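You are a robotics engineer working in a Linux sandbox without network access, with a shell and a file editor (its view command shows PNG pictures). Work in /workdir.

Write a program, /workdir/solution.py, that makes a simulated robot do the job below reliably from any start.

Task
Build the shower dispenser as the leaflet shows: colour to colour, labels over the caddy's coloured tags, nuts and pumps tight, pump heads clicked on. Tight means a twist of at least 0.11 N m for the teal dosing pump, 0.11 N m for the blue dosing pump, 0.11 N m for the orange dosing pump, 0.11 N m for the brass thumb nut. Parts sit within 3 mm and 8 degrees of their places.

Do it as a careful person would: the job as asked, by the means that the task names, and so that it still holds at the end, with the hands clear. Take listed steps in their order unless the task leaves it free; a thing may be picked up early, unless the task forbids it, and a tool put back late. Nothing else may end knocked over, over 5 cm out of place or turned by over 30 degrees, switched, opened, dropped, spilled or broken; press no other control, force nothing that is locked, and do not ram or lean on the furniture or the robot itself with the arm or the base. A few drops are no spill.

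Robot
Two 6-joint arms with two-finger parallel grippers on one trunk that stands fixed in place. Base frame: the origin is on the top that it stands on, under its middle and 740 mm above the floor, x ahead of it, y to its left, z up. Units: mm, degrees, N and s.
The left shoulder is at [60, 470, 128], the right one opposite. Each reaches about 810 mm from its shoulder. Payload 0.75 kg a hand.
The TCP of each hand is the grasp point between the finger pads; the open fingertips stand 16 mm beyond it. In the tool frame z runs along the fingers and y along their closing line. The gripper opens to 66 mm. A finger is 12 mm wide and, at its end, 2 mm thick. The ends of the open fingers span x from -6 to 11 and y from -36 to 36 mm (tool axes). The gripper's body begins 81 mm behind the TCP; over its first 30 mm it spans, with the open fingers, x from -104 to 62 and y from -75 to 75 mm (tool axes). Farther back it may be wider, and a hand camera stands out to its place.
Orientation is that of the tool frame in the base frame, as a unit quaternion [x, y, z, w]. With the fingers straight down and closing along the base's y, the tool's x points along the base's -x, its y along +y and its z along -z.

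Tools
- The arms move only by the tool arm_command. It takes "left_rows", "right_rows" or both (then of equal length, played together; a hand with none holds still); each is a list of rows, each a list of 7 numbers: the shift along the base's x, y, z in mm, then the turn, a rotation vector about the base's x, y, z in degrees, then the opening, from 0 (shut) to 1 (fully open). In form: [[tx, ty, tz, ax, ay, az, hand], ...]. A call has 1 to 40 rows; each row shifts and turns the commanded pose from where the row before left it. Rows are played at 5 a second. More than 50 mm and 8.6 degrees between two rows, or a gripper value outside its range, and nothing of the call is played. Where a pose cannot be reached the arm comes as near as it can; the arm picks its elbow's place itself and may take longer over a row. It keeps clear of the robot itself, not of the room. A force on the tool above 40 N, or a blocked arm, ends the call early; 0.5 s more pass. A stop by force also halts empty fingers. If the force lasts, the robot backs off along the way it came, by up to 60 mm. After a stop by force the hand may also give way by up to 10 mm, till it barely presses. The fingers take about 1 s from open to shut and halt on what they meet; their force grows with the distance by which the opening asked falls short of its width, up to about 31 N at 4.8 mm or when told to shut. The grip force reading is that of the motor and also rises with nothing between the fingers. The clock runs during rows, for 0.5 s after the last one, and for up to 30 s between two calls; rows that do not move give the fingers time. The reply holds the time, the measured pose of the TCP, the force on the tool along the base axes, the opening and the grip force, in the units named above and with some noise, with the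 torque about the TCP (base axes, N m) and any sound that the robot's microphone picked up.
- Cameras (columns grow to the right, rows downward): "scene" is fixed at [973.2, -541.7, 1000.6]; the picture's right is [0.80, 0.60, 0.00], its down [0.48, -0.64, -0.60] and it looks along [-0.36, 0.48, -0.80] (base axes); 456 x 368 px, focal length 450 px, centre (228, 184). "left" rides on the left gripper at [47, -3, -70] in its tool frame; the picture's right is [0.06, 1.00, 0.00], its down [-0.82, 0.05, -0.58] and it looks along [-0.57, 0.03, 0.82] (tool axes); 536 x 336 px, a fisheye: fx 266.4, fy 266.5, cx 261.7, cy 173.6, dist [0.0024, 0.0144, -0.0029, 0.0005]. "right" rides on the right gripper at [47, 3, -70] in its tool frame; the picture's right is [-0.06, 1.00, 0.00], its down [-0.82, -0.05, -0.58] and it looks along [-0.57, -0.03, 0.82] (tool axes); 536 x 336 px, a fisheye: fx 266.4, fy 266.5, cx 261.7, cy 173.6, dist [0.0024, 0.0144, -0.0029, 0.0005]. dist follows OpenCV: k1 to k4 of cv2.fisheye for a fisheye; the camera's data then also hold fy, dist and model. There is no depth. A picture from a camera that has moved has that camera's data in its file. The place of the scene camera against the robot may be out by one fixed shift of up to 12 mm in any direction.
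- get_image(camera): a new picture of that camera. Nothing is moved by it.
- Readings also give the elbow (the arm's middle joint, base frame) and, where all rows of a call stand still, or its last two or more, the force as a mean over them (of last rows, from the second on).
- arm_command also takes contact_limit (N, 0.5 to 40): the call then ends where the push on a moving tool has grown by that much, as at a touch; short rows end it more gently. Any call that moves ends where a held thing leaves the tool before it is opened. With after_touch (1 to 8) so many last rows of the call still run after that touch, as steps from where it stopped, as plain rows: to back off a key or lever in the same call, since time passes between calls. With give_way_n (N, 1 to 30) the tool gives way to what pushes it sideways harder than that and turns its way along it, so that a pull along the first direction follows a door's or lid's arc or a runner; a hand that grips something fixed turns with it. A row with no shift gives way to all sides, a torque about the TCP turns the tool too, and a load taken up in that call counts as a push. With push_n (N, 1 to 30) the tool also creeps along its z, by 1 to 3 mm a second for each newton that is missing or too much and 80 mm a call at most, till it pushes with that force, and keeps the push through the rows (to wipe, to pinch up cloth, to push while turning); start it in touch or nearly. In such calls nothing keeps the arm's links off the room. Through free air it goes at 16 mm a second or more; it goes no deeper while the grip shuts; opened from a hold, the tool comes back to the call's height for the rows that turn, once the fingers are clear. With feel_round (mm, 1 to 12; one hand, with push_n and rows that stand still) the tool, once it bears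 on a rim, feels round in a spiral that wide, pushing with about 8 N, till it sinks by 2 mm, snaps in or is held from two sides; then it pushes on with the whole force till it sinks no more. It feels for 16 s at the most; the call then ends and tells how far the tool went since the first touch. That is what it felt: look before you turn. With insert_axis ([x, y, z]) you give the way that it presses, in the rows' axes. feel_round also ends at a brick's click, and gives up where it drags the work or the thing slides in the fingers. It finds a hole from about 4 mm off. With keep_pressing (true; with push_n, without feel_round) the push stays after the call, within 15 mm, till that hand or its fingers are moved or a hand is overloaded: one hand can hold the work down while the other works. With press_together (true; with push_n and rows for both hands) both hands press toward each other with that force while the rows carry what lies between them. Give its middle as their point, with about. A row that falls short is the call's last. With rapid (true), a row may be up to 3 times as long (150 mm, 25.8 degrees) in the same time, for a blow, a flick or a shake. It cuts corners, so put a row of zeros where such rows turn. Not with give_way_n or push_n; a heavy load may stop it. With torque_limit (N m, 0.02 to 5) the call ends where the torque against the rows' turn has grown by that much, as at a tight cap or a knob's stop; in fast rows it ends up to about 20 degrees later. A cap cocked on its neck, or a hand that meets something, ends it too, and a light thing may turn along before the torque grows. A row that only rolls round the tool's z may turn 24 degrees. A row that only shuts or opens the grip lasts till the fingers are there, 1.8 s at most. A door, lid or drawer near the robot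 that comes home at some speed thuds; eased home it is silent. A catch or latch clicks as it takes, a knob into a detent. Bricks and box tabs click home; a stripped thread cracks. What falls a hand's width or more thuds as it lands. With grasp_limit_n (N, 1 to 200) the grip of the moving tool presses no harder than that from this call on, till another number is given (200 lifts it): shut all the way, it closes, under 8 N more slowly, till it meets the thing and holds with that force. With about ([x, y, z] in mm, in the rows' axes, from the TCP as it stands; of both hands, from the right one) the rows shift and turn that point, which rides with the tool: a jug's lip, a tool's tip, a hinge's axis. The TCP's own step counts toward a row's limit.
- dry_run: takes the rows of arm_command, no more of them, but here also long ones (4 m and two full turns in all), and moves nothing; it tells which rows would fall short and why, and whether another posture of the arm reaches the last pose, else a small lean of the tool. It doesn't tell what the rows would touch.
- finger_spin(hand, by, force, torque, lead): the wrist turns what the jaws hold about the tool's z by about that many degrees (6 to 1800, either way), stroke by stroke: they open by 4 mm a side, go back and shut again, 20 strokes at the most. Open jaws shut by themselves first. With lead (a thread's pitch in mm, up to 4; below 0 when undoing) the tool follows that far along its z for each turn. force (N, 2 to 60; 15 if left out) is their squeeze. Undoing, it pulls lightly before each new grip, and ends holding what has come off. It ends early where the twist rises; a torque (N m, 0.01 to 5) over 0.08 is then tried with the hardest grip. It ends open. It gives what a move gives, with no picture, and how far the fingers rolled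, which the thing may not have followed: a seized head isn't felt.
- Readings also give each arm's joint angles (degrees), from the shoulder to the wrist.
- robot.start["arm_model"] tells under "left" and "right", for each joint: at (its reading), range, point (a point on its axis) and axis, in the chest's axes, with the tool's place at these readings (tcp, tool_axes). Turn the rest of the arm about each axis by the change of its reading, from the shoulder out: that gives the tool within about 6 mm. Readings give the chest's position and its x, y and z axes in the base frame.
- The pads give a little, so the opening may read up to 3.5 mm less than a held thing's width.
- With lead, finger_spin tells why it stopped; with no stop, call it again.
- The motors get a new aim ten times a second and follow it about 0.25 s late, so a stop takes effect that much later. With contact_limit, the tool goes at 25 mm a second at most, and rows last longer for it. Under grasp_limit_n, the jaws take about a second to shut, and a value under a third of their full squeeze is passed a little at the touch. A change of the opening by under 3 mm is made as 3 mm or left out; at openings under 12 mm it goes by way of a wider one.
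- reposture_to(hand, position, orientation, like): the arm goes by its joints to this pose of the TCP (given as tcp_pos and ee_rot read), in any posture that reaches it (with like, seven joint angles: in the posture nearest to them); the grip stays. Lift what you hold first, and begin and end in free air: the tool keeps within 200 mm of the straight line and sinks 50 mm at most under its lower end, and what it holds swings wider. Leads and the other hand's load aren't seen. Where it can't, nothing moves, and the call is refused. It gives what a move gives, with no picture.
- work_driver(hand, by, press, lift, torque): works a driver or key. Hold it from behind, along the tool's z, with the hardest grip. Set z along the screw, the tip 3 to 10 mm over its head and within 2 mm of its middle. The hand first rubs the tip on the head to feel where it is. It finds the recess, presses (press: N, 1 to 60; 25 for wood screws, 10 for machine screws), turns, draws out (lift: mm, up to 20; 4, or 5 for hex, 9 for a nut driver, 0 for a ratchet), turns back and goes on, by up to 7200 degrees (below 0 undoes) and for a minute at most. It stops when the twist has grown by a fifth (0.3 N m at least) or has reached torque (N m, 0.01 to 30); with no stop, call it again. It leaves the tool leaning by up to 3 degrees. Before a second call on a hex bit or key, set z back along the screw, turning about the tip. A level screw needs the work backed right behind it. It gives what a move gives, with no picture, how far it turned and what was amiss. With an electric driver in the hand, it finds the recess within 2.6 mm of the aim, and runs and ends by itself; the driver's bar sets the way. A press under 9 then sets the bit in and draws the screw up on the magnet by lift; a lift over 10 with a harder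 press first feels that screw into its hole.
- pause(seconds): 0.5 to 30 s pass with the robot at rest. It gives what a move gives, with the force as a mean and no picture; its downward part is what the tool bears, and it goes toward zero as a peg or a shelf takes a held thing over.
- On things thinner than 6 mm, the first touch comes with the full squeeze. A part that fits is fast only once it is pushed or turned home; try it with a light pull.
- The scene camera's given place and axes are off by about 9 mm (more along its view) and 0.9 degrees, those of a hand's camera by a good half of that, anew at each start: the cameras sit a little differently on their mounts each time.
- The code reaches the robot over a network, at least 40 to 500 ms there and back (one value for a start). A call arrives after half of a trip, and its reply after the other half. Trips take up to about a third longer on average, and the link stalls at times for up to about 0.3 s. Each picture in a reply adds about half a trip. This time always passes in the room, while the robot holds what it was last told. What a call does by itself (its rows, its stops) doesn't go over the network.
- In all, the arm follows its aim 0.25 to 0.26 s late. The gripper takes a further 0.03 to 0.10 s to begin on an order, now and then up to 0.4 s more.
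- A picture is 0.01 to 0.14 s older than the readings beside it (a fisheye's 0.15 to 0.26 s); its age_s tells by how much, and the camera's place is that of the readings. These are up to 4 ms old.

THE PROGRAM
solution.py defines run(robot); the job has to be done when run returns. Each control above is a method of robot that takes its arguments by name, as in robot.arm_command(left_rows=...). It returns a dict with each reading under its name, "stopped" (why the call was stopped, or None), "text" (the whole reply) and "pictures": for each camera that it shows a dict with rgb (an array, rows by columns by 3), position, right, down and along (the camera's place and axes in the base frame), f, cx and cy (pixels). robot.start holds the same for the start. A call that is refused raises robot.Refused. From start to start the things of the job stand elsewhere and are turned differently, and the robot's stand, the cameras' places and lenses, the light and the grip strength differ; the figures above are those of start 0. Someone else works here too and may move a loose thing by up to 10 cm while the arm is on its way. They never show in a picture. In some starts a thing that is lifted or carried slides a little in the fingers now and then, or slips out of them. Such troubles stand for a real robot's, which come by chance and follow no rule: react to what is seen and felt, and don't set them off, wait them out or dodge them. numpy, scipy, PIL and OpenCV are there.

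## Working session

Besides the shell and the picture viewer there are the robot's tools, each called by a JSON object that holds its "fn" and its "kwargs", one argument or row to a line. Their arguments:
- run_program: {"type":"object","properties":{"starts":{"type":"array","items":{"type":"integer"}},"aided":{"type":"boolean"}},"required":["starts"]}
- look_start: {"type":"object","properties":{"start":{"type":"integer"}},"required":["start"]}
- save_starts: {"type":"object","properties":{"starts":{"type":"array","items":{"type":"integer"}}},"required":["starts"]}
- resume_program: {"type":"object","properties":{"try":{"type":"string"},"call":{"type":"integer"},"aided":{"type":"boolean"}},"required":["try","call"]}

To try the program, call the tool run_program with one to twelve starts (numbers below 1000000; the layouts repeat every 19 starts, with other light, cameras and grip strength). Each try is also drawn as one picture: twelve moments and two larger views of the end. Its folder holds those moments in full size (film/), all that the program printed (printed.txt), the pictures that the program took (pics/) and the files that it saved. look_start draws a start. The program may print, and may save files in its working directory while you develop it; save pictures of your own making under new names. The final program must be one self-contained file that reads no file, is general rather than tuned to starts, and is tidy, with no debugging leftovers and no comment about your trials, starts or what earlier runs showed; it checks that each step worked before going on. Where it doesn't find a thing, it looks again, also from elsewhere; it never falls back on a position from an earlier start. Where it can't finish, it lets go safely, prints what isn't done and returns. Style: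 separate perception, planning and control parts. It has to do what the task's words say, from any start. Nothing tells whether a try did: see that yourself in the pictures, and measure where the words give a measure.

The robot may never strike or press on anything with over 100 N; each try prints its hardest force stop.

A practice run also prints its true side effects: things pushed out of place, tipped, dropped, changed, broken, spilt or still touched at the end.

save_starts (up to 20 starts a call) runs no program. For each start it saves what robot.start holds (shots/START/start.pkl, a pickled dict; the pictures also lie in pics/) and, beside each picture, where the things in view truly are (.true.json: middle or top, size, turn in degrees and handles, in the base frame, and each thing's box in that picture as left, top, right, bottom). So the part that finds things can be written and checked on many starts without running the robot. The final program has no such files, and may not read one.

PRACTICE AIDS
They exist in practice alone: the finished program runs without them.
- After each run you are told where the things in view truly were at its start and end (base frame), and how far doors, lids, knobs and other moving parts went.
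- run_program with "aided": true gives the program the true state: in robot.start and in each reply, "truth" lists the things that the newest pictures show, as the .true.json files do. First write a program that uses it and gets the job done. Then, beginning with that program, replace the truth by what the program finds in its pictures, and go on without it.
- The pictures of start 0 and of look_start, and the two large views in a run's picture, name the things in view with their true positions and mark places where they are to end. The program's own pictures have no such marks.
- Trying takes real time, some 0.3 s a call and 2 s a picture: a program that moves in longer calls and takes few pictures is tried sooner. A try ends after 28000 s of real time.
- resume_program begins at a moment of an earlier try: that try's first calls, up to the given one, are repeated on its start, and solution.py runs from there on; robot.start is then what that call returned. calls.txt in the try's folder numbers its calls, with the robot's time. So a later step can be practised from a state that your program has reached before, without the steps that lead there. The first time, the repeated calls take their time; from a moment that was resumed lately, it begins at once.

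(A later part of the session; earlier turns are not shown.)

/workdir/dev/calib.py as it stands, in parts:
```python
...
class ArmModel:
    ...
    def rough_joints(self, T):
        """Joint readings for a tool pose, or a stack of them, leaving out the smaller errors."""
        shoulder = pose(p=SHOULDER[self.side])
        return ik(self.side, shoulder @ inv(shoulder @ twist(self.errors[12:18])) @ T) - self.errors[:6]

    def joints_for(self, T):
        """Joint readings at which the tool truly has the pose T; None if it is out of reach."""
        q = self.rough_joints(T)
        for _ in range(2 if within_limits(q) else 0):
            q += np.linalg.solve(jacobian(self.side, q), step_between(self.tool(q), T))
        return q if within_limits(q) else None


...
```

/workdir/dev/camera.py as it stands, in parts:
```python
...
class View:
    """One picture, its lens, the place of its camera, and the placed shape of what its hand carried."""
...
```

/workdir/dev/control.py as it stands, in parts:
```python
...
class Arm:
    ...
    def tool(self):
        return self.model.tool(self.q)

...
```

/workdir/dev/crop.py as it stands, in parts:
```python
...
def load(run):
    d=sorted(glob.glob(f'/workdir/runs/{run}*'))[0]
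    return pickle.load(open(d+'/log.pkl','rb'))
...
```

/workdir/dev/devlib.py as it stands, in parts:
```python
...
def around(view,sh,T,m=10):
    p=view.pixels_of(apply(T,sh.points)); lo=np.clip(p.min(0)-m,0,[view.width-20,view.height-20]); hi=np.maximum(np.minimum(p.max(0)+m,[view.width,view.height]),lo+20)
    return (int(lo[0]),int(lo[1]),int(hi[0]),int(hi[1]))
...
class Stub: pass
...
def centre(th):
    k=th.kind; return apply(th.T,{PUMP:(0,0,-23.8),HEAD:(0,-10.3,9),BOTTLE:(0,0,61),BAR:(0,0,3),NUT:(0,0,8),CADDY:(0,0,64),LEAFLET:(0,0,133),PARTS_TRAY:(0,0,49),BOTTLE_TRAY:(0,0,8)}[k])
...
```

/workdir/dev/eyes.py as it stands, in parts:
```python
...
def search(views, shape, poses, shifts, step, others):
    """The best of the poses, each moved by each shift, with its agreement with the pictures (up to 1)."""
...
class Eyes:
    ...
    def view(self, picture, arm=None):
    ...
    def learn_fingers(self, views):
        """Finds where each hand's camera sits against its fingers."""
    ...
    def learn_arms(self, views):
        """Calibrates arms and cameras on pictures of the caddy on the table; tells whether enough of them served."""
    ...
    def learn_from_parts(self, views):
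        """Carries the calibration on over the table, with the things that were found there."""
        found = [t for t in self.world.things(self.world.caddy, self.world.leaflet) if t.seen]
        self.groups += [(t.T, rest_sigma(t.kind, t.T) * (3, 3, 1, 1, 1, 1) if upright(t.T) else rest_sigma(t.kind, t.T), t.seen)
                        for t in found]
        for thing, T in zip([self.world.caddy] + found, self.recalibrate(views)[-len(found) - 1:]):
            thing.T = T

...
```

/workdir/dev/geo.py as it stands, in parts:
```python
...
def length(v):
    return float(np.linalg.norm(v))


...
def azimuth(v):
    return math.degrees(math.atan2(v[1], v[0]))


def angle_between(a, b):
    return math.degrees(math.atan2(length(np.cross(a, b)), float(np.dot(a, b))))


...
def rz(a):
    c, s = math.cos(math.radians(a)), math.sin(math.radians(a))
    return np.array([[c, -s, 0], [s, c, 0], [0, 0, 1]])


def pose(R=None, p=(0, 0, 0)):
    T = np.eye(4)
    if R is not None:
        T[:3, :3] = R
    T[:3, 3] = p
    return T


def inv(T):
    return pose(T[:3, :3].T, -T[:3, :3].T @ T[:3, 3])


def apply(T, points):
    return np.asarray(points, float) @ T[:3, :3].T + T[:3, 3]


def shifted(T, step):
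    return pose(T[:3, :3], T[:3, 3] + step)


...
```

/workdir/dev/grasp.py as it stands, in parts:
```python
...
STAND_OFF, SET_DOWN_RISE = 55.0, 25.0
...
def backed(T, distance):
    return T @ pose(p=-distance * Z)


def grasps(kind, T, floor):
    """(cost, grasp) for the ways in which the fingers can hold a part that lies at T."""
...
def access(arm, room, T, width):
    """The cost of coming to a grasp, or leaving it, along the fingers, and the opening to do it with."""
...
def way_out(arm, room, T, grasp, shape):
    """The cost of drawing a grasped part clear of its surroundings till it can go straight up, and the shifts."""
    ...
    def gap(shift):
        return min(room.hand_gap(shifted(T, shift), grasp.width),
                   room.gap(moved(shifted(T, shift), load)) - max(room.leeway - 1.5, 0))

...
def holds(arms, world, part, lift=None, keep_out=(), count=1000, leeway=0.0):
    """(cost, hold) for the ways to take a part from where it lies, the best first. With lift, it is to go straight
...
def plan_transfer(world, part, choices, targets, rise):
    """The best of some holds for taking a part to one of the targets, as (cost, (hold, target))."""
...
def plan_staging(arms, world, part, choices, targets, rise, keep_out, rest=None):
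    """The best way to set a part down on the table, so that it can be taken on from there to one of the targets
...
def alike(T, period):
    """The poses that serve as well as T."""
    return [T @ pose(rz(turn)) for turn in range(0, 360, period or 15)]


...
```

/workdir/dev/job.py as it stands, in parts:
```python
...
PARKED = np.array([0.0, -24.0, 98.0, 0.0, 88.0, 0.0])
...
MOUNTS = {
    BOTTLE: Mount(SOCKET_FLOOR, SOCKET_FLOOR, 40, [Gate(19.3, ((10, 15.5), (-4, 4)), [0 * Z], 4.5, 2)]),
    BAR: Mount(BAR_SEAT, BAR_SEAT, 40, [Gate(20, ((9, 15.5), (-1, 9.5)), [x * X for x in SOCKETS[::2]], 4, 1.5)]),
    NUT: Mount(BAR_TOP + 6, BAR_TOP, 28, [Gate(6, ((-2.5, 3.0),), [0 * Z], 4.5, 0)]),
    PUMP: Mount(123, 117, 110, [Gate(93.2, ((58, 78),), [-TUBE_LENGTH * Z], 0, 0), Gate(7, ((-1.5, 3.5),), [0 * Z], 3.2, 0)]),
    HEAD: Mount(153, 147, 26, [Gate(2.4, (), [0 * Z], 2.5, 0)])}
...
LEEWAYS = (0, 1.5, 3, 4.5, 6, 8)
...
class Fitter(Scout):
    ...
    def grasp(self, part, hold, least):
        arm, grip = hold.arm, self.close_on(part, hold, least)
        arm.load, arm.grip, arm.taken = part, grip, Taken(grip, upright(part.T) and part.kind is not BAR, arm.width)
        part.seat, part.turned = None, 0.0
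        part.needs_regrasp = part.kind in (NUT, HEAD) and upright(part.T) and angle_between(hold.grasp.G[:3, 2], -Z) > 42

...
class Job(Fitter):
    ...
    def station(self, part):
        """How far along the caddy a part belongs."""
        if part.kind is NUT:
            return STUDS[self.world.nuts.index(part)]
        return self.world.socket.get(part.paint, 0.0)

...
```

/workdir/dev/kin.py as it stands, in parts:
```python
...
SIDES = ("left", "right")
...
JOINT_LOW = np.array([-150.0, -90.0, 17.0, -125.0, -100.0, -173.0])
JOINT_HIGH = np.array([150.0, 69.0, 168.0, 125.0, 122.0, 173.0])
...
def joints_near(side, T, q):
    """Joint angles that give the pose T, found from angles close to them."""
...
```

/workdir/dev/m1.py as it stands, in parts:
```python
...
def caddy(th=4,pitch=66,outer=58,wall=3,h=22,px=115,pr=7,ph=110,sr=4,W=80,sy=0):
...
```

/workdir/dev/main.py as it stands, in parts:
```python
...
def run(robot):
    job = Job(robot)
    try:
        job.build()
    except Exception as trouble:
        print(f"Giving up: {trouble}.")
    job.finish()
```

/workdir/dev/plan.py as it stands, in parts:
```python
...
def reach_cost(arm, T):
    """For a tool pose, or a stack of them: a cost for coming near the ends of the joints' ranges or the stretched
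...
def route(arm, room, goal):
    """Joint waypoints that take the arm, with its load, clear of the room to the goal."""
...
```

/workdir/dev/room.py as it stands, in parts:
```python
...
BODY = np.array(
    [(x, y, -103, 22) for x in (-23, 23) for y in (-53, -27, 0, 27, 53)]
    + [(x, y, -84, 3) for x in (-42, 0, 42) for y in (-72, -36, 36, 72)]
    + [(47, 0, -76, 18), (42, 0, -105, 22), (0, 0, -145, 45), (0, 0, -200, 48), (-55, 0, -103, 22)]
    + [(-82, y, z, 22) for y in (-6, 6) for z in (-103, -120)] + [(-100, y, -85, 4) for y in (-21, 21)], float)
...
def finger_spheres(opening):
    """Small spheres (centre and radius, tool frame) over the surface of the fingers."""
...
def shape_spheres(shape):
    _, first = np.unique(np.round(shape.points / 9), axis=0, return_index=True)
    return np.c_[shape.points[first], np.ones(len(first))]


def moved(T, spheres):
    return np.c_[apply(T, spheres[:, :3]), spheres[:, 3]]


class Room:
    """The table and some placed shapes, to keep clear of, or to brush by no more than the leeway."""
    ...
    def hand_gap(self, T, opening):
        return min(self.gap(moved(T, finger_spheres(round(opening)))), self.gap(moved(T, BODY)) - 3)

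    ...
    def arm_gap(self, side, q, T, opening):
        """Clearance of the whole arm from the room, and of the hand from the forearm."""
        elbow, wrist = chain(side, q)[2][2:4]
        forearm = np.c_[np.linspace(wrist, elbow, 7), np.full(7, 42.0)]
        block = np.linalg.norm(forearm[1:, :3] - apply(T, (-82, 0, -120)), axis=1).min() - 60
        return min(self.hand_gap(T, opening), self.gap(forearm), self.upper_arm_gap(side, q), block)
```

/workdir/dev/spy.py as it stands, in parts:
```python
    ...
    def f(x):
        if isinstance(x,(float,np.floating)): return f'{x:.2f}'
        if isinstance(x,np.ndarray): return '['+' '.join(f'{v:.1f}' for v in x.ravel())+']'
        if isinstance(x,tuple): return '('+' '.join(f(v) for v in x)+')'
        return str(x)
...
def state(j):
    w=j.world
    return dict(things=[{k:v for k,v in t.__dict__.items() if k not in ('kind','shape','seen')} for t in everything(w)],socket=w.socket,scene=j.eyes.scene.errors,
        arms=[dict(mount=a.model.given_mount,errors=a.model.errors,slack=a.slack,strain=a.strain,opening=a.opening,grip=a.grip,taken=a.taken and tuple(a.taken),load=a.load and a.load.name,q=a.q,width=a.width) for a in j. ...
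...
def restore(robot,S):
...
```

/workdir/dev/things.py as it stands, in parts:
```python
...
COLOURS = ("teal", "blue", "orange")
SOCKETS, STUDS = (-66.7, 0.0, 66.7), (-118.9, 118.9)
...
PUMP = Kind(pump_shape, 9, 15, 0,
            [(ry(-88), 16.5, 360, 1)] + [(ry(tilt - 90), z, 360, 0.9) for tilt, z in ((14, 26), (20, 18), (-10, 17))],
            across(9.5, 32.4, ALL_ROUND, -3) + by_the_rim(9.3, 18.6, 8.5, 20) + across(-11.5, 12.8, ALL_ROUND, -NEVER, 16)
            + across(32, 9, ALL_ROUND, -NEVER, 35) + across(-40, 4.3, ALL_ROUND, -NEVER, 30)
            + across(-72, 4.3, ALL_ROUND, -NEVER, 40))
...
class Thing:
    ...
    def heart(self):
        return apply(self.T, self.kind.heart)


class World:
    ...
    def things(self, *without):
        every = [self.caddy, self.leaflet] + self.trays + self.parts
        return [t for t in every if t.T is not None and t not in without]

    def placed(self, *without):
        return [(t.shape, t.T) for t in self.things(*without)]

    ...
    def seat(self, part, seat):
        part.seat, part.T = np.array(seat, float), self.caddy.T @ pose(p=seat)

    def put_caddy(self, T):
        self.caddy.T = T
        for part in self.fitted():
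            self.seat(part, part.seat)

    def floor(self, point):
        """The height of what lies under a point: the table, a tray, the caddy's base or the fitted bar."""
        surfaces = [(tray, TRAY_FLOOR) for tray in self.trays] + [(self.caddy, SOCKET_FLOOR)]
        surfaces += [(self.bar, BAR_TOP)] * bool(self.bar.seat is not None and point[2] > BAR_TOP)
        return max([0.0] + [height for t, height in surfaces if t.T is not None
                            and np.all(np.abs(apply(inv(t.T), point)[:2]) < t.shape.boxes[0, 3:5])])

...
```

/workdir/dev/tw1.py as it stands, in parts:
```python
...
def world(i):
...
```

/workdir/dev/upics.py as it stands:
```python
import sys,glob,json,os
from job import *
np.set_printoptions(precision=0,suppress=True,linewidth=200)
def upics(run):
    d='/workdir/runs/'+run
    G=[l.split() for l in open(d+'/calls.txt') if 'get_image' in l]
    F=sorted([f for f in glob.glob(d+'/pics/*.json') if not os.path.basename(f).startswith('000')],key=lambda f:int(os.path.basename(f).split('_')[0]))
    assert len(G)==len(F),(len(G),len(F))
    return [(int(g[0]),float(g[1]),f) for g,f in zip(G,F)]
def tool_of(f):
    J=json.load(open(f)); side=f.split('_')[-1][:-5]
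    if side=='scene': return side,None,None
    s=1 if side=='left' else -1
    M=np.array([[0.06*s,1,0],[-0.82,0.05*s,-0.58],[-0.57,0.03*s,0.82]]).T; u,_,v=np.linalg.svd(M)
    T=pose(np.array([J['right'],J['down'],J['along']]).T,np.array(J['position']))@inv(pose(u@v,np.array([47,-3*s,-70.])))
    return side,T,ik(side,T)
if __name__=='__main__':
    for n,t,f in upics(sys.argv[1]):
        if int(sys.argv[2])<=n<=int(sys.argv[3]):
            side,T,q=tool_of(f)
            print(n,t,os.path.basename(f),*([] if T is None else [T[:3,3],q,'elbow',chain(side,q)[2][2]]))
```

```bash
cd /workdir/dev; sed -n '/^class View/,/def project/p' camera.py; sed -n '/^class Arm/,/def tool/p' control.py; cat ../runs/049_start1018/pics/416_left.json; ls ../runs/049_start1018/pics | head -8
```

```text
class View:
    """One picture, its lens, the place of its camera, and the placed shape of what its hand carried."""

    def __init__(self, picture):
        self.rgb = np.asarray(picture["rgb"], np.float32)
        self.height, self.width = self.rgb.shape[:2]
        self.focal = np.array([picture["f"], picture.get("fy", picture["f"])], float)
        self.centre = np.array([picture["cx"], picture["cy"]], float) - 0.5
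        self.dist = np.asarray(picture["dist"], float) if picture.get("model") == "fisheye" else None
        axes = np.array([picture["right"], picture["down"], picture["along"]], float).T
        self.given = self.camera = pose(Rotation.from_matrix(axes).as_matrix(), picture["position"])
        self.doubt, self.carried = (0.4, 0.15), []
        self.usable = np.ones((self.height, self.width), bool)

    def bend(self, angle):
        k, a = self.dist.tolist(), angle ** 2
        return angle * (1 + a * (k[0] + a * (k[1] + a * (k[2] + a * k[3]))))

    def project(self, points):
class Arm:
    """Moves one arm to true poses. A joint comes to rest short of its aim by its friction, and sags under weight,
    so the aim is led by that much; slack is where in its band of friction each joint stands now, and strain how far
    the aim has run on beyond that."""

    FRICTION = np.array([0.3, 0.7, 0.45, 0.08, 0.06, 0.24])
    SAG = np.array([0.0, 0.18, 0.15, 0.7, 0.9, 0.0])
    GIVE = np.array([0.36, 0.36, 0.3, 1.4, 1.8, 0.0])
    LEAST_STEP = np.array([0.25, 0.25, 0.4, 0.0, 0.0, 0.0])

    def __init__(self, robot, side):
        self.robot, self.side, self.heard = robot, side, ""
        self.model = ArmModel(side, inv(self.read(robot.start)) @ View(robot.start["pictures"][side]).given)
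        self.slack, self.strain, self.opening = np.zeros(6), np.zeros(6), FULL_OPENING
        self.load = self.grip = self.taken = None
        self.beside = Room([])

    def read(self, reply):
        side = self.side
        T = pose(Rotation.from_quat(reply[f"{side}_ee_rot"]).as_matrix(), reply[f"{side}_tcp_pos"])
        self.q = joints_near(side, T, np.delete(reply[f"{side}_joint angles"], 2))
        self.width, self.force = reply[f"{side}_gripper_width"], np.array(reply[f"{side}_force"])
        self.twist = -T[:3, 2] @ reply[f"{side}_wrist_torque"]
        self.heard += "".join(line for line in reply["text"].splitlines() if line.startswith("heard"))
        return T

    def tool(self):
{"position": [318.0, 176.6, 258.2], "right": [0.7193, 0.6926, 0.0546], "down": [0.558, -0.6229, 0.5484], "along": [0.4137, -0.3639, -0.8345], "f": 266.4, "cx": 261.7, "cy": 173.6, "fy": 266.5, "dist": [0.0024, 0.0144, -0.0029, 0.0005], "model": "fisheye", "age_s": 0.218}000_left.json
000_left.png
000_right.json
000_right.png
000_scene.json
000_scene.png
004_scene.json
004_scene.png
```

```bash
cd /workdir/dev; cat > usurvey.py <<'E'
from devlib import *
from upics import upics, tool_of
import json,os
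np.set_printoptions(precision=1,suppress=True,linewidth=200)
def uview(j,f,width=66.0):
    P=json.load(open(f)); P['rgb']=np.array(Image.open(f[:-5]+'.png').convert('RGB')); side,T,q=tool_of(f)
    arm=dict(zip(SIDES,j.arms)).get(side)
    if arm: arm.q=joints_near(side,View(P).given@inv(arm.model.given_mount),q); arm.width=width
    return j.eyes.view(P,arm)
def usurvey(run,upto=45):
    r=Stub(); r.start=pickle.load(open(f'/workdir/shots/{run.split("start")[1]}/start.pkl','rb')); cache=f'/tmp/us_{run}.pkl'
    if os.path.exists(cache): return spy.restore(r,pickle.load(open(cache,'rb')))
    j=Job(r); w=j.world; V=[uview(j,f) for n,t,f in upics(run) if n<=upto]
    j.search([w.caddy],V[:1]); j.eyes.learn_fingers(V); j.eyes.learn_arms(V); j.search([w.leaflet]+w.trays+w.parts,V); j.eyes.learn_from_parts(V)
    pickle.dump(spy.state(j),open(cache,'wb')); return usurvey(run)
if __name__=='__main__':
    import sys
    j=usurvey(sys.argv[1])
    for t in j.world.things(): print(t.name,centre(t),round(azimuth(t.T[:,0])),t.T[:3,2],round(t.proof,2))
E
sed -n 28,40p spy.py | cut -c1-160; python upics.py 049_start1018 40 52 | cut -c1-80
```

```text
        for k in range(0,len(s.calls),100): pickle.dump(s.calls[k:k+100],open(f'calls_{k//100:02d}.pkl','wb'))
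        pickle.dump(s.snaps,open('snaps.pkl','wb'))
    def truth(s,word):
        for _,_,r in s.calls[::-1]:
            T=[t for t in r.get('truth') or [] if word in t['name']]
            if T: return [(t['name'].split()[0],t['centre'],t['yaw'],t['tilt']) for t in T]
def everything(w): return [w.caddy,w.leaflet]+w.trays+w.parts
def state(j):
    w=j.world
    return dict(things=[{k:v for k,v in t.__dict__.items() if k not in ('kind','shape','seen')} for t in everything(w)],socket=w.socket,scene=j.eyes.scene.error
        arms=[dict(mount=a.model.given_mount,errors=a.model.errors,slack=a.slack,strain=a.strain,opening=a.opening,grip=a.grip,taken=a.taken and tuple(a.taken),
def checkpoint(j,tag):
    pickle.dump(state(j),open(f'ck_{j.robot.n()}.pkl','wb')); note('CHECKPOINT',tag,'t',[c[2]['time'] for c in j.robot.calls if 'time' in c[2]][-1],'cpu',round(
41 108.1 053_right.json [ 512. -313.  233.] [12. 14. 73. 17. 80. 79.] elbow [ 18
43 114.2 056_right.json [ 412. -289.  233.] [ 37.   6.  84. -21.  90. -44.] elbo
45 118.3 058_right.json [ 455. -415.  230.] [ 8.  8. 80. -0. 93.  1.] elbow [ 16
47 152.6 061_right.json [460. -27.  87.] [ 44.  41.  56.  14.  67. -33.] elbow [
```

```bash
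cd /workdir/dev; time python usurvey.py 049_start1018
```

```text
arms [7, 7]
caddy [469.3  -7.7  64. ] 78 [ 0. -0.  1.] 0.51
leaflet [187.5   3.6 133. ] 94 [-0. -0.  1.] 0.46
parts tray [517.8 319.3  49.1] 90 [0. 0. 1.] 0.57
bottle tray [ 513.2 -358.     7. ] 90 [0. 0. 1.] 0.5
teal bottle [ 583.9 -308.7   64.7] 0 [-0.  0.  1.] 0.59
blue bottle [ 501.2 -307.8   65.2] 0 [-0.  0.  1.] 0.58
orange bottle [ 418.4 -307.    65.5] -1 [ 0. -0.  1.] 0.61
locking bar [ 511.8 -428.7   19.1] 0 [-0.  0.  1.] 0.36
teal pump [412.2 253.4  22.8] 99 [ 0.4  0.9 -0. ] 0.44
blue pump [663.  145.7  13.1] 138 [ 0.8 -0.6  0. ] 0.43
orange pump [596.3 417.4  17.3] 48 [-0.6 -0.8  0. ] 0.67
teal pump head [523.5 252.9  12.9] 90 [-0.  0.  1.] 0.68
blue pump head [485.7 313.4  13. ] -173 [-0. -0.  1.] 0.68
orange pump head [516.3 402.4  12.9] 38 [-0. -0.  1.] 0.64
first nut [594.2 359.7  11.4] -17 [-0.  0.  1.] 0.73
second nut [593.8 278.8  11.9] 25 [-0.  0.  1.] 0.66
real	0m31.525s
user	0m31.590s
sys	0m0.080s
```

```bash
cd /workdir/dev; cat > t_18.py <<'E'
from usurvey import *
j=usurvey('049_start1018'); w=j.world
w.put_caddy(pose(rz(83),(349,28,0))); w.socket=dict(zip(COLOURS,SOCKETS))
for p in w.bottles+[w.bar]+w.nuts: w.seat(p,(j.station(p),0,MOUNTS[p.kind].home))
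for a in j.arms: a.q=PARKED.copy(); a.width=a.opening=66
part=w.pumps[0]; m=MOUNTS[PUMP]; targets=alike(w.caddy.T@pose(p=(j.station(part),0,m.loose)),0)
print('heart',part.heart(),'tip',apply(part.T,-86*Z))
if __name__=='__main__':
  for lee in LEEWAYS:
    t=time.time(); ch=holds(j.arms,w,part,None,leeway=lee); print('leeway',lee,len(ch),round(time.time()-t,1))
    for c,h in ch[:6]:
        T=part.T@h.grasp.G; print('   ',round(c),h.arm.side,h.grasp.width,h.opening,T[:3,3],'z',T[:3,2].round(2).tolist(),'x',T[:3,0].round(2).tolist(),h.way_out,h.arm.model.rough_joints(T))
    if ch:
        c,p=plan_transfer(w,part,ch,targets,m.rise); s,st=plan_staging(j.arms,w,part,ch,targets,m.rise,[]); print('  direct',c,'staged',s)
        for pl in (p,st):
            if pl:
                h=pl[0]; T=part.T@h.grasp.G; h.arm.opening=h.opening; way=route(h.arm,Room(w.placed()),h.arm.model.joints_for(backed(T,STAND_OFF))); print('  chosen',T[:3,3],T[:3,2])
                for q in way: print('     ',q,h.arm.model.tool(q)[:3,3],round(Room(w.placed()).arm_gap(h.arm.side,q,h.arm.model.tool(q),h.opening),1))
        if len(ch)>8: break
E
time python t_18.py
```

```text
heart [423.9 284.   22.2] tip [389.9 195.3  24. ]
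leeway 0 0 0.9
leeway 1.5 0 1.0
leeway 3 0 1.0
leeway 4.5 0 1.1
leeway 6 0 2.0
leeway 8 1 4.0
    65 left 12.8 28.8 [414.9 267.8  26.8] z [0.47, -0.2, -0.86] x [-0.36, -0.93, 0.02] [array([ 0.,  0., 22.]), array([-64.5,  27.2,  22. ])] [ 32.8   8.1 128.2 -22.4  15.9 117.9]
  direct inf staged inf
real	0m15.424s
user	0m15.510s
sys	0m0.068s
```

```bash
cd /workdir/dev; cat > t_18b.py <<'E'
from t_18 import *
arm=j.arms[0]; room=Room(w.placed()); around=Room(w.placed(part))
for cost,g in grasps(PUMP,part.T,w.floor(part.heart())):
    T=part.T@g.G
    if g.width==18.6 and T[0,2]>0.45:
        q=arm.model.rough_joints(T); op=g.width+9
        print(round(cost),'tilt',round(angle_between(T[:3,2],-Z)),'xz',round(T[2,0],1),q.round(),round(float(reach_cost(arm,T)),0),round(float(reach_cost(arm,backed(T,55))),0),'fing',round(room.gap(moved(T,finger_spheres(round(op)))),1),'body',round(room.gap(moved(T,BODY))-3,1),'arm',round(room.arm_gap(arm.side,q,T,op),1),[round(room.hand_gap(shifted(backed(T,b),5*Z),op)) for b in (0,15,35,55)])
j=usurvey('049_start1018'); w=j.world; part=w.pumps[0]
for lee in LEEWAYS:
    ch=holds(j.arms,w,part,None,leeway=lee); print('start leeway',lee,len(ch),[(round(c),h.arm.side,h.grasp.width) for c,h in ch[:4]])
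E
time python t_18b.py; cat kin.py | sed -n 1,89p | grep -A32 "^def ik"; grep -n "LIMITS\|RANGE" kin.py | head -3
```

```text
heart [423.9 284.   22.2] tip [389.9 195.3  24. ]
34 tilt 75 xz 1.0 [  34.   24.  153.   11.  -69. -182.] inf inf fing -0.1 body -56.0 arm -56.0 [-51, -47, -42, -36]
32 tilt 71 xz 0.9 [ 34.  19. 152.  11. -61. 177.] inf inf fing 2.1 body -46.6 arm -46.6 [-42, -37, -30, -23]
31 tilt 67 xz 0.9 [ 34.  15. 152.  11. -52. 176.] inf inf fing 2.1 body -36.8 arm -36.8 [-32, -26, -18, -10]
30 tilt 63 xz 0.9 [ 33.  12. 151.  12. -44. 174.] inf inf fing 2.1 body -26.8 arm -26.8 [-22, -15, -6, 3]
29 tilt 59 xz 0.9 [ 33.   9. 149.  13. -36. 172.] inf 38.0 fing 2.1 body -16.6 arm -16.6 [-12, -4, 7, 17]
27 tilt 55 xz 0.8 [ 32.   7. 147.  15. -28. 170.] inf 34.0 fing 2.1 body -6.3 arm -6.3 [-1, 7, 19, 22]
26 tilt 51 xz 0.8 [ 32.   5. 145.  19. -20. 166.] 35.0 inf fing -1.3 body 4.2 arm -1.3 [-2, 4, 16, 22]
25 tilt 47 xz 0.7 [ 31.   4. 143.  26. -12. 159.] inf inf fing -5.0 body 10.4 arm -5.0 [-1, -1, 11, 18]
25 tilt 43 xz 0.7 [  31.    3.  140. -135.    9.  -41.] inf inf fing -3.1 body 9.5 arm -3.1 [1, 1, 6, 13]
24 tilt 39 xz 0.6 [  30.    3.  137.  -72.    7. -105.] inf inf fing -0.9 body 9.8 arm -0.9 [-1, 3, 1, 8]
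23 tilt 35 xz 0.6 [  30.    3.  134.  -27.   11. -149.] inf 12.0 fing 1.0 body 10.7 arm 1.0 [-2, 2, -2, 4]
22 tilt 31 xz 0.5 [  30.    3.  131.  -14.   17. -163.] 15.0 11.0 fing 0.8 body 10.5 arm 0.8 [-4, -1, -3, -1]
34 tilt 75 xz -1.0 [ 34.  22. 152.  11. -67.  -2.] 27.0 inf fing 2.1 body -14.2 arm -14.2 [-9, -5, 0, 5]
32 tilt 71 xz -0.9 [ 34.  18. 152.  11. -59.  -4.] 27.0 32.0 fing 2.1 body -6.6 arm -6.6 [-2, 3, 10, 17]
31 tilt 67 xz -0.9 [ 33.  14. 151.  12. -50.  -5.] 27.0 31.0 fing 2.1 body 1.1 arm 1.1 [4, 11, 20, 22]
30 tilt 63 xz -0.9 [ 33.  11. 150.  12. -42.  -6.] 27.0 30.0 fing 2.1 body 8.7 arm 2.1 [5, 11, 22, 22]
29 tilt 59 xz -0.9 [ 33.   8. 148.  14. -34.  -8.] 27.0 28.0 fing 2.1 body 16.3 arm 2.1 [4, 11, 22, 22]
27 tilt 55 xz -0.8 [ 32.   6. 146.  16. -26. -11.] 27.0 27.0 fing -0.2 body 19.6 arm -0.2 [0, 6, 17, 22]
26 tilt 51 xz -0.8 [ 32.   4. 144.  20. -18. -15.] 27.0 inf fing -4.5 body 18.5 arm -4.5 [0, 2, 12, 22]
25 tilt 47 xz -0.7 [  31.    3.  141. -152.   14.  156.] inf inf fing -1.8 body 17.0 arm -1.8 [1, 0, 7, 17]
25 tilt 43 xz -0.7 [  31.    3.  139. -127.    8.  131.] inf inf fing 0.5 body 13.6 arm 0.5 [-1, 3, 2, 12]
24 tilt 39 xz -0.6 [ 30.   3. 136. -59.   7.  62.] inf 9.0 fing 2.1 body 10.8 arm 2.1 [-3, 1, -2, 7]
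23 tilt 35 xz -0.6 [ 30.   3. 133. -24.  12.  27.] inf 5.0 fing 0.2 body 10.5 arm 0.2 [-4, -1, -3, 3]
22 tilt 31 xz -0.5 [ 29.   4. 129. -13.  18.  16.] 7.0 2.0 fing -0.9 body 12.6 arm -0.9 [-5, -3, -1, -2]
start leeway 0 0 []
start leeway 1.5 0 []
start leeway 3 2 [(75, 'left', 4.3), (81, 'left', 4.3)]
start leeway 4.5 0 []
start leeway 6 1 [(80, 'left', 4.3)]
start leeway 8 4 [(46, 'left', 12.8), (57, 'left', 4.3), (62, 'left', 4.3), (65, 'left', 12.8)]
def ik(side, T):
    """Joint angles for a tool pose, or a stack of them, with the elbow up and the wrist bent back only where it
    has to be; not-a-number where it is out of reach."""
    s = SIGN[side]
    x, y, z = np.moveaxis(T[..., :3, 3] - HAND * T[..., :3, 2] - SHOULDER[side], -1, 0)
    upper, crank = length(UPPER_ARM), math.atan2(UPPER_ARM[0], UPPER_ARM[2])
    c = (x * x + y * y + z * z - upper ** 2 - FOREARM ** 2) / (2 * upper * FOREARM)
    bend = np.arccos(np.where(np.abs(c) > 1, np.nan, c))
    lean = np.arctan2(np.hypot(x, y), z) - np.arctan2(FOREARM * np.sin(bend), upper + FOREARM * c)
    heading, pitch = np.arctan2(y, x)[..., None], (lean + bend)[..., None]
    outward = np.cos(heading) * T[..., 0, :3] + np.sin(heading) * T[..., 1, :3]
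    across = np.cos(heading) * T[..., 1, 2:3] - np.sin(heading) * T[..., 0, 2:3]
    under = np.cos(pitch) * outward - np.sin(pitch) * T[..., 2, :3]
    along = np.sin(pitch) * outward + np.cos(pitch) * T[..., 2, :3]
    q = np.degrees(np.stack([s * heading[..., 0], lean - crank, bend + crank, s * np.arctan2(across[..., 0], under[..., 2]),
                             np.arccos(along[..., 2].clip(-1, 1)), s * np.arctan2(along[..., 1], -along[..., 0])], -1))
    return np.where(np.abs(q[..., 3:4]) > 152, q * (1, 1, 1, 1, -1, 1) - np.sign(q) * (0, 0, 0, 180, 0, 180), q)


def within_limits(q, margin=0.0):
    """Whether joint angles are within their ranges and the wrist is not straight."""
    return np.all((q > JOINT_LOW + margin) & (q < JOINT_HIGH - margin), axis=-1) & (np.abs(q[..., 4]) > 9 + margin)


def joints_near(side, T, q):
    """Joint angles that give the pose T, found from angles close to them."""
    q = np.array(q, float)
    scale = np.array([1, 1, 1, 4, 4, 4.0])
    for _ in range(4):
        J = jacobian(side, q) * scale[:, None]
        q += np.linalg.solve(J.T @ J + 0.003 * np.eye(6), J.T @ (step_between(fk(side, q), T) * scale))
    return q
real	0m17.115s
user	0m17.230s
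sys	0m0.037s
```

```bash
cd /workdir/dev; cat > t_18c.py <<'E'
from t_18 import *
arm=j.arms[0]; room=Room(w.placed()); around=Room(w.placed(part))
print(JOINT_LOW,JOINT_HIGH)
for cost,g in grasps(PUMP,part.T,w.floor(part.heart())):
    T=part.T@g.G
    if g.width==18.6 and T[0,2]>0.45 and T[2,0]<0 and 57<angle_between(T[:3,2],-Z)<65:
        print('access',access(arm,room,T,g.width),way_out(arm,around,T,g,part.shape))
        load=moved(inv(g.G),shape_spheres(part.shape)); behind=azimuth(-T[:3,2])
        for up in (22,):
          for far in (0,35,50,70):
            for turn in (0,40,-40):
                s=up*Z+far*rz(behind+turn)@X; S=shifted(T,s)
                print('  ',up,far,turn,arm.model.rough_joints(S).round(),float(reach_cost(arm,S))//1,[(round(around.hand_gap(shifted(S,u*Z),g.width)),round(around.gap(moved(shifted(S,u*Z),load)))) for u in (0,30,50,70,100)])
E
time python t_18c.py
```

```text
heart [423.9 284.   22.2] tip [389.9 195.3  24. ]
[-150.  -90.   17. -125. -100. -173.] [150.  69. 168. 125. 122. 173.]
access (np.float64(20.918580734330707), 34.6) (inf, None)
   22 0 0 [ 33.   5. 150.  14. -36.  -9.] 27.0 [(4, 2), (0, 2), (-2, -2), (15, 0), (22, 25)]
   22 0 40 [ 33.   5. 150.  14. -36.  -9.] 27.0 [(4, 2), (0, 2), (-2, -2), (15, 0), (22, 25)]
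   22 0 -40 [ 33.   5. 150.  14. -36.  -9.] 27.0 [(4, 2), (0, 2), (-2, -2), (15, 0), (22, 25)]
   22 35 0 [ 35.   1. 157.  16. -39.  -9.] 28.0 [(22, 14), (15, 5), (13, -3), (22, 2), (22, 25)]
   22 35 40 [ 41.   2. 154.  24. -39. -13.] 27.0 [(22, 14), (16, 5), (14, -3), (22, 2), (22, 25)]
   22 35 -40 [ 28.   1. 156.   6. -38.  -5.] 27.0 [(18, 18), (2, 2), (0, -3), (15, 0), (22, 25)]
   22 50 0 [ 36.  -1. 159.  17. -40.  -9.] 30.0 [(22, 14), (22, 14), (22, 7), (22, 12), (22, 25)]
   22 50 40 [  45.    1.  155. -151.   44.  166.] nan [(15, 14), (22, 15), (22, 8), (22, 12), (22, 25)]
   22 50 -40 [ 25.  -0. 158.   2. -39.  -3.] 29.0 [(22, 15), (8, 2), (6, -3), (17, 0), (22, 25)]
   22 70 0 [ 38.  -4. 163.  19. -41.  -9.] nan [(22, 22), (22, 25), (22, 25), (22, 25), (22, 25)]
   22 70 40 [  51.    0.  157. -144.   45.  163.] nan [(10, 23), (10, 25), (15, 25), (21, 22), (22, 25)]
   22 70 -40 [ 21.  -2. 161.  -4. -40.  -0.] 31.0 [(22, 14), (16, 5), (14, -3), (22, 2), (22, 25)]
access (np.float64(20.06654576139077), 27.6) (inf, None)
   22 0 0 [ 33.   2. 148.  16. -28. -11.] 27.0 [(1, 2), (-2, 2), (-3, -2), (16, 0), (22, 25)]
   22 0 40 [ 33.   2. 148.  16. -28. -11.] 27.0 [(1, 2), (-2, 2), (-3, -2), (16, 0), (22, 25)]
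   22 0 -40 [ 33.   2. 148.  16. -28. -11.] 27.0 [(1, 2), (-2, 2), (-3, -2), (16, 0), (22, 25)]
   22 35 0 [ 35.  -2. 155.  18. -30. -12.] 27.0 [(22, 14), (14, 5), (13, -3), (22, 2), (22, 25)]
   22 35 40 [  40.   -0.  152. -152.   34.  163.] nan [(22, 14), (15, 5), (13, -3), (22, 2), (22, 25)]
   22 35 -40 [ 27.  -2. 154.   7. -29.  -6.] 27.0 [(14, 18), (0, 2), (1, -3), (16, 0), (22, 25)]
   22 50 0 [ 36.  -4. 157.  19. -31. -12.] 28.0 [(22, 14), (22, 14), (22, 7), (22, 12), (22, 25)]
   22 50 40 [  44.   -1.  153. -147.   36.  161.] nan [(18, 14), (22, 15), (22, 8), (22, 13), (22, 25)]
   22 50 -40 [ 25.  -3. 156.   2. -30.  -3.] 27.0 [(21, 15), (7, 2), (5, -3), (18, 0), (22, 25)]
   22 70 0 [ 37.  -7. 161.  22. -32. -13.] 31.0 [(22, 22), (22, 25), (22, 25), (22, 25), (22, 25)]
   22 70 40 [  49.   -3.  155. -140.   38.  158.] nan [(10, 23), (11, 25), (16, 25), (22, 22), (22, 25)]
   22 70 -40 [ 21.  -6. 159.  -4. -30.   0.] 29.0 [(22, 14), (15, 5), (13, -3), (22, 2), (22, 25)]
real	0m0.722s
user	0m0.816s
sys	0m0.052s
```

```bash
cd /workdir/dev; cat > t_18d.py <<'E'
from t_18 import *
arm=j.arms[0]
for lee in (0,4.5):
  room=Room(w.placed(),leeway=lee); around=Room(w.placed(part),leeway=lee)
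  for cost,g in grasps(PUMP,part.T,w.floor(part.heart())):
    T=part.T@g.G
    if g.width==18.6 and T[0,2]>0.45 and T[2,0]<0 and 57<angle_between(T[:3,2],-Z)<65:
        print('access',access(arm,room,T,g.width),way_out(arm,around,T,g,part.shape))
        load=moved(inv(g.G),shape_spheres(part.shape)); behind=azimuth(-T[:3,2]); print(behind)
        for up in (22,8):
            S=[shifted(T,s) for s in [0*Z,up/2*Z,up*Z]+[up*Z+f*rz(behind)@X for f in (5,10,15,20,30,40,50,70)]]
            print([(round(around.hand_gap(s,g.width)),round(around.gap(moved(s,load)),1).item()) for s in S])
E
time python t_18d.py 2>&1 | tail -30
```

```text
heart [423.9 284.   22.2] tip [389.9 195.3  24. ]
access (np.float64(20.918580734330707), 34.6) (inf, None)
158.448456997694
[(9, 0.6), (8, 1.9), (4, 1.9), (8, 6.6), (11, 11.4), (15, 16.3), (19, 16.8), (22, 14.4), (22, 13.7), (22, 13.8), (22, 21.8)]
[(9, 0.6), (11, 1.9), (10, 1.9), (13, 6.6), (17, 8.6), (17, 8.5), (15, 4.7), (15, 0.4), (15, -0.2), (17, 1.4), (17, 12.0)]
access (np.float64(20.06654576139077), 27.6) (inf, None)
158.34648239357523
[(7, 0.6), (3, 1.9), (1, 1.9), (5, 6.6), (8, 11.4), (12, 16.3), (16, 16.8), (22, 14.4), (22, 13.7), (22, 13.8), (22, 21.8)]
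[(7, 0.6), (6, 1.9), (6, 1.9), (8, 6.6), (12, 8.6), (16, 8.5), (16, 4.7), (15, 0.4), (16, -0.2), (20, 1.4), (22, 12.0)]
access (np.float64(14.930019287764646), 34.6) (inf, None)
158.448456997694
[(13, 5.1), (12, 6.4), (8, 6.4), (13, 11.1), (16, 15.9), (20, 20.8), (24, 21.3), (26, 18.9), (26, 18.2), (26, 18.3), (26, 26.3)]
[(13, 5.1), (15, 6.4), (15, 6.4), (18, 11.1), (21, 13.1), (21, 13.0), (20, 9.2), (19, 4.9), (20, 4.3), (21, 5.9), (21, 16.5)]
access (np.float64(14.06654576139077), 34.6) (inf, None)
158.34648239357523
[(11, 5.1), (8, 6.4), (6, 6.4), (9, 11.1), (12, 15.9), (16, 20.8), (20, 21.3), (26, 18.9), (26, 18.2), (26, 18.3), (26, 26.3)]
[(11, 5.1), (11, 6.4), (10, 6.4), (13, 11.1), (17, 13.1), (21, 13.0), (21, 9.2), (20, 4.9), (20, 4.3), (25, 5.9), (26, 16.5)]
real	0m0.803s
user	0m0.925s
sys	0m0.042s
```

```bash
cd /workdir/dev; cat > t_18d.py <<'E'
from t_18 import *
arm=j.arms[0]
for lee in (4.5,):
  room=Room(w.placed(part),leeway=lee)
  for cost,g in grasps(PUMP,part.T,w.floor(part.heart())):
    T=part.T@g.G
    if g.width==18.6 and T[0,2]>0.45 and T[2,0]<0 and 57<angle_between(T[:3,2],-Z)<61:
        load=moved(inv(g.G),shape_spheres(part.shape)); behind=azimuth(-T[:3,2])
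        way=[22*Z,22*Z+70*rz(behind)@X]; corners=[np.zeros(3),*way,way[-1]+100*Z]
        for a,b in zip(corners,corners[1:]):
            print([(round(room.hand_gap(shifted(T,s),g.width)),round(room.gap(moved(shifted(T,s),load))-3,1).item()) for s in np.linspace(a,b,2+int(length(b-a)/10))])
        print([reach_cost(arm,shifted(T,s)) for s in way])
E
time python t_18d.py 2>&1 | tail -30
```

```text
heart [423.9 284.   22.2] tip [389.9 195.3  24. ]
[(11, 2.1), (11, 3.4), (5, 3.4), (6, 3.4)]
[(6, 3.4), (11, 11.7), (18, 19.6), (26, 16.2), (26, 15.4), (26, 15.0), (26, 15.9), (26, 18.6), (26, 23.3)]
Traceback (most recent call last):
  File "/workdir/dev/t_18d.py", line 11, in <module>
    print([(round(room.hand_gap(shifted(T,s),g.width)),round(room.gap(moved(shifted(T,s),load))-3,1).item()) for s in np.linspace(a,b,2+int(length(b-a)/10))])
                                                       ^^^^^^^^^^^^^^^^^^^^^^^^^^^^^^^^^^^^^^^^^^^^^^^^^^
AttributeError: 'float' object has no attribute 'item'
real	0m0.571s
user	0m0.711s
sys	0m0.028s
```

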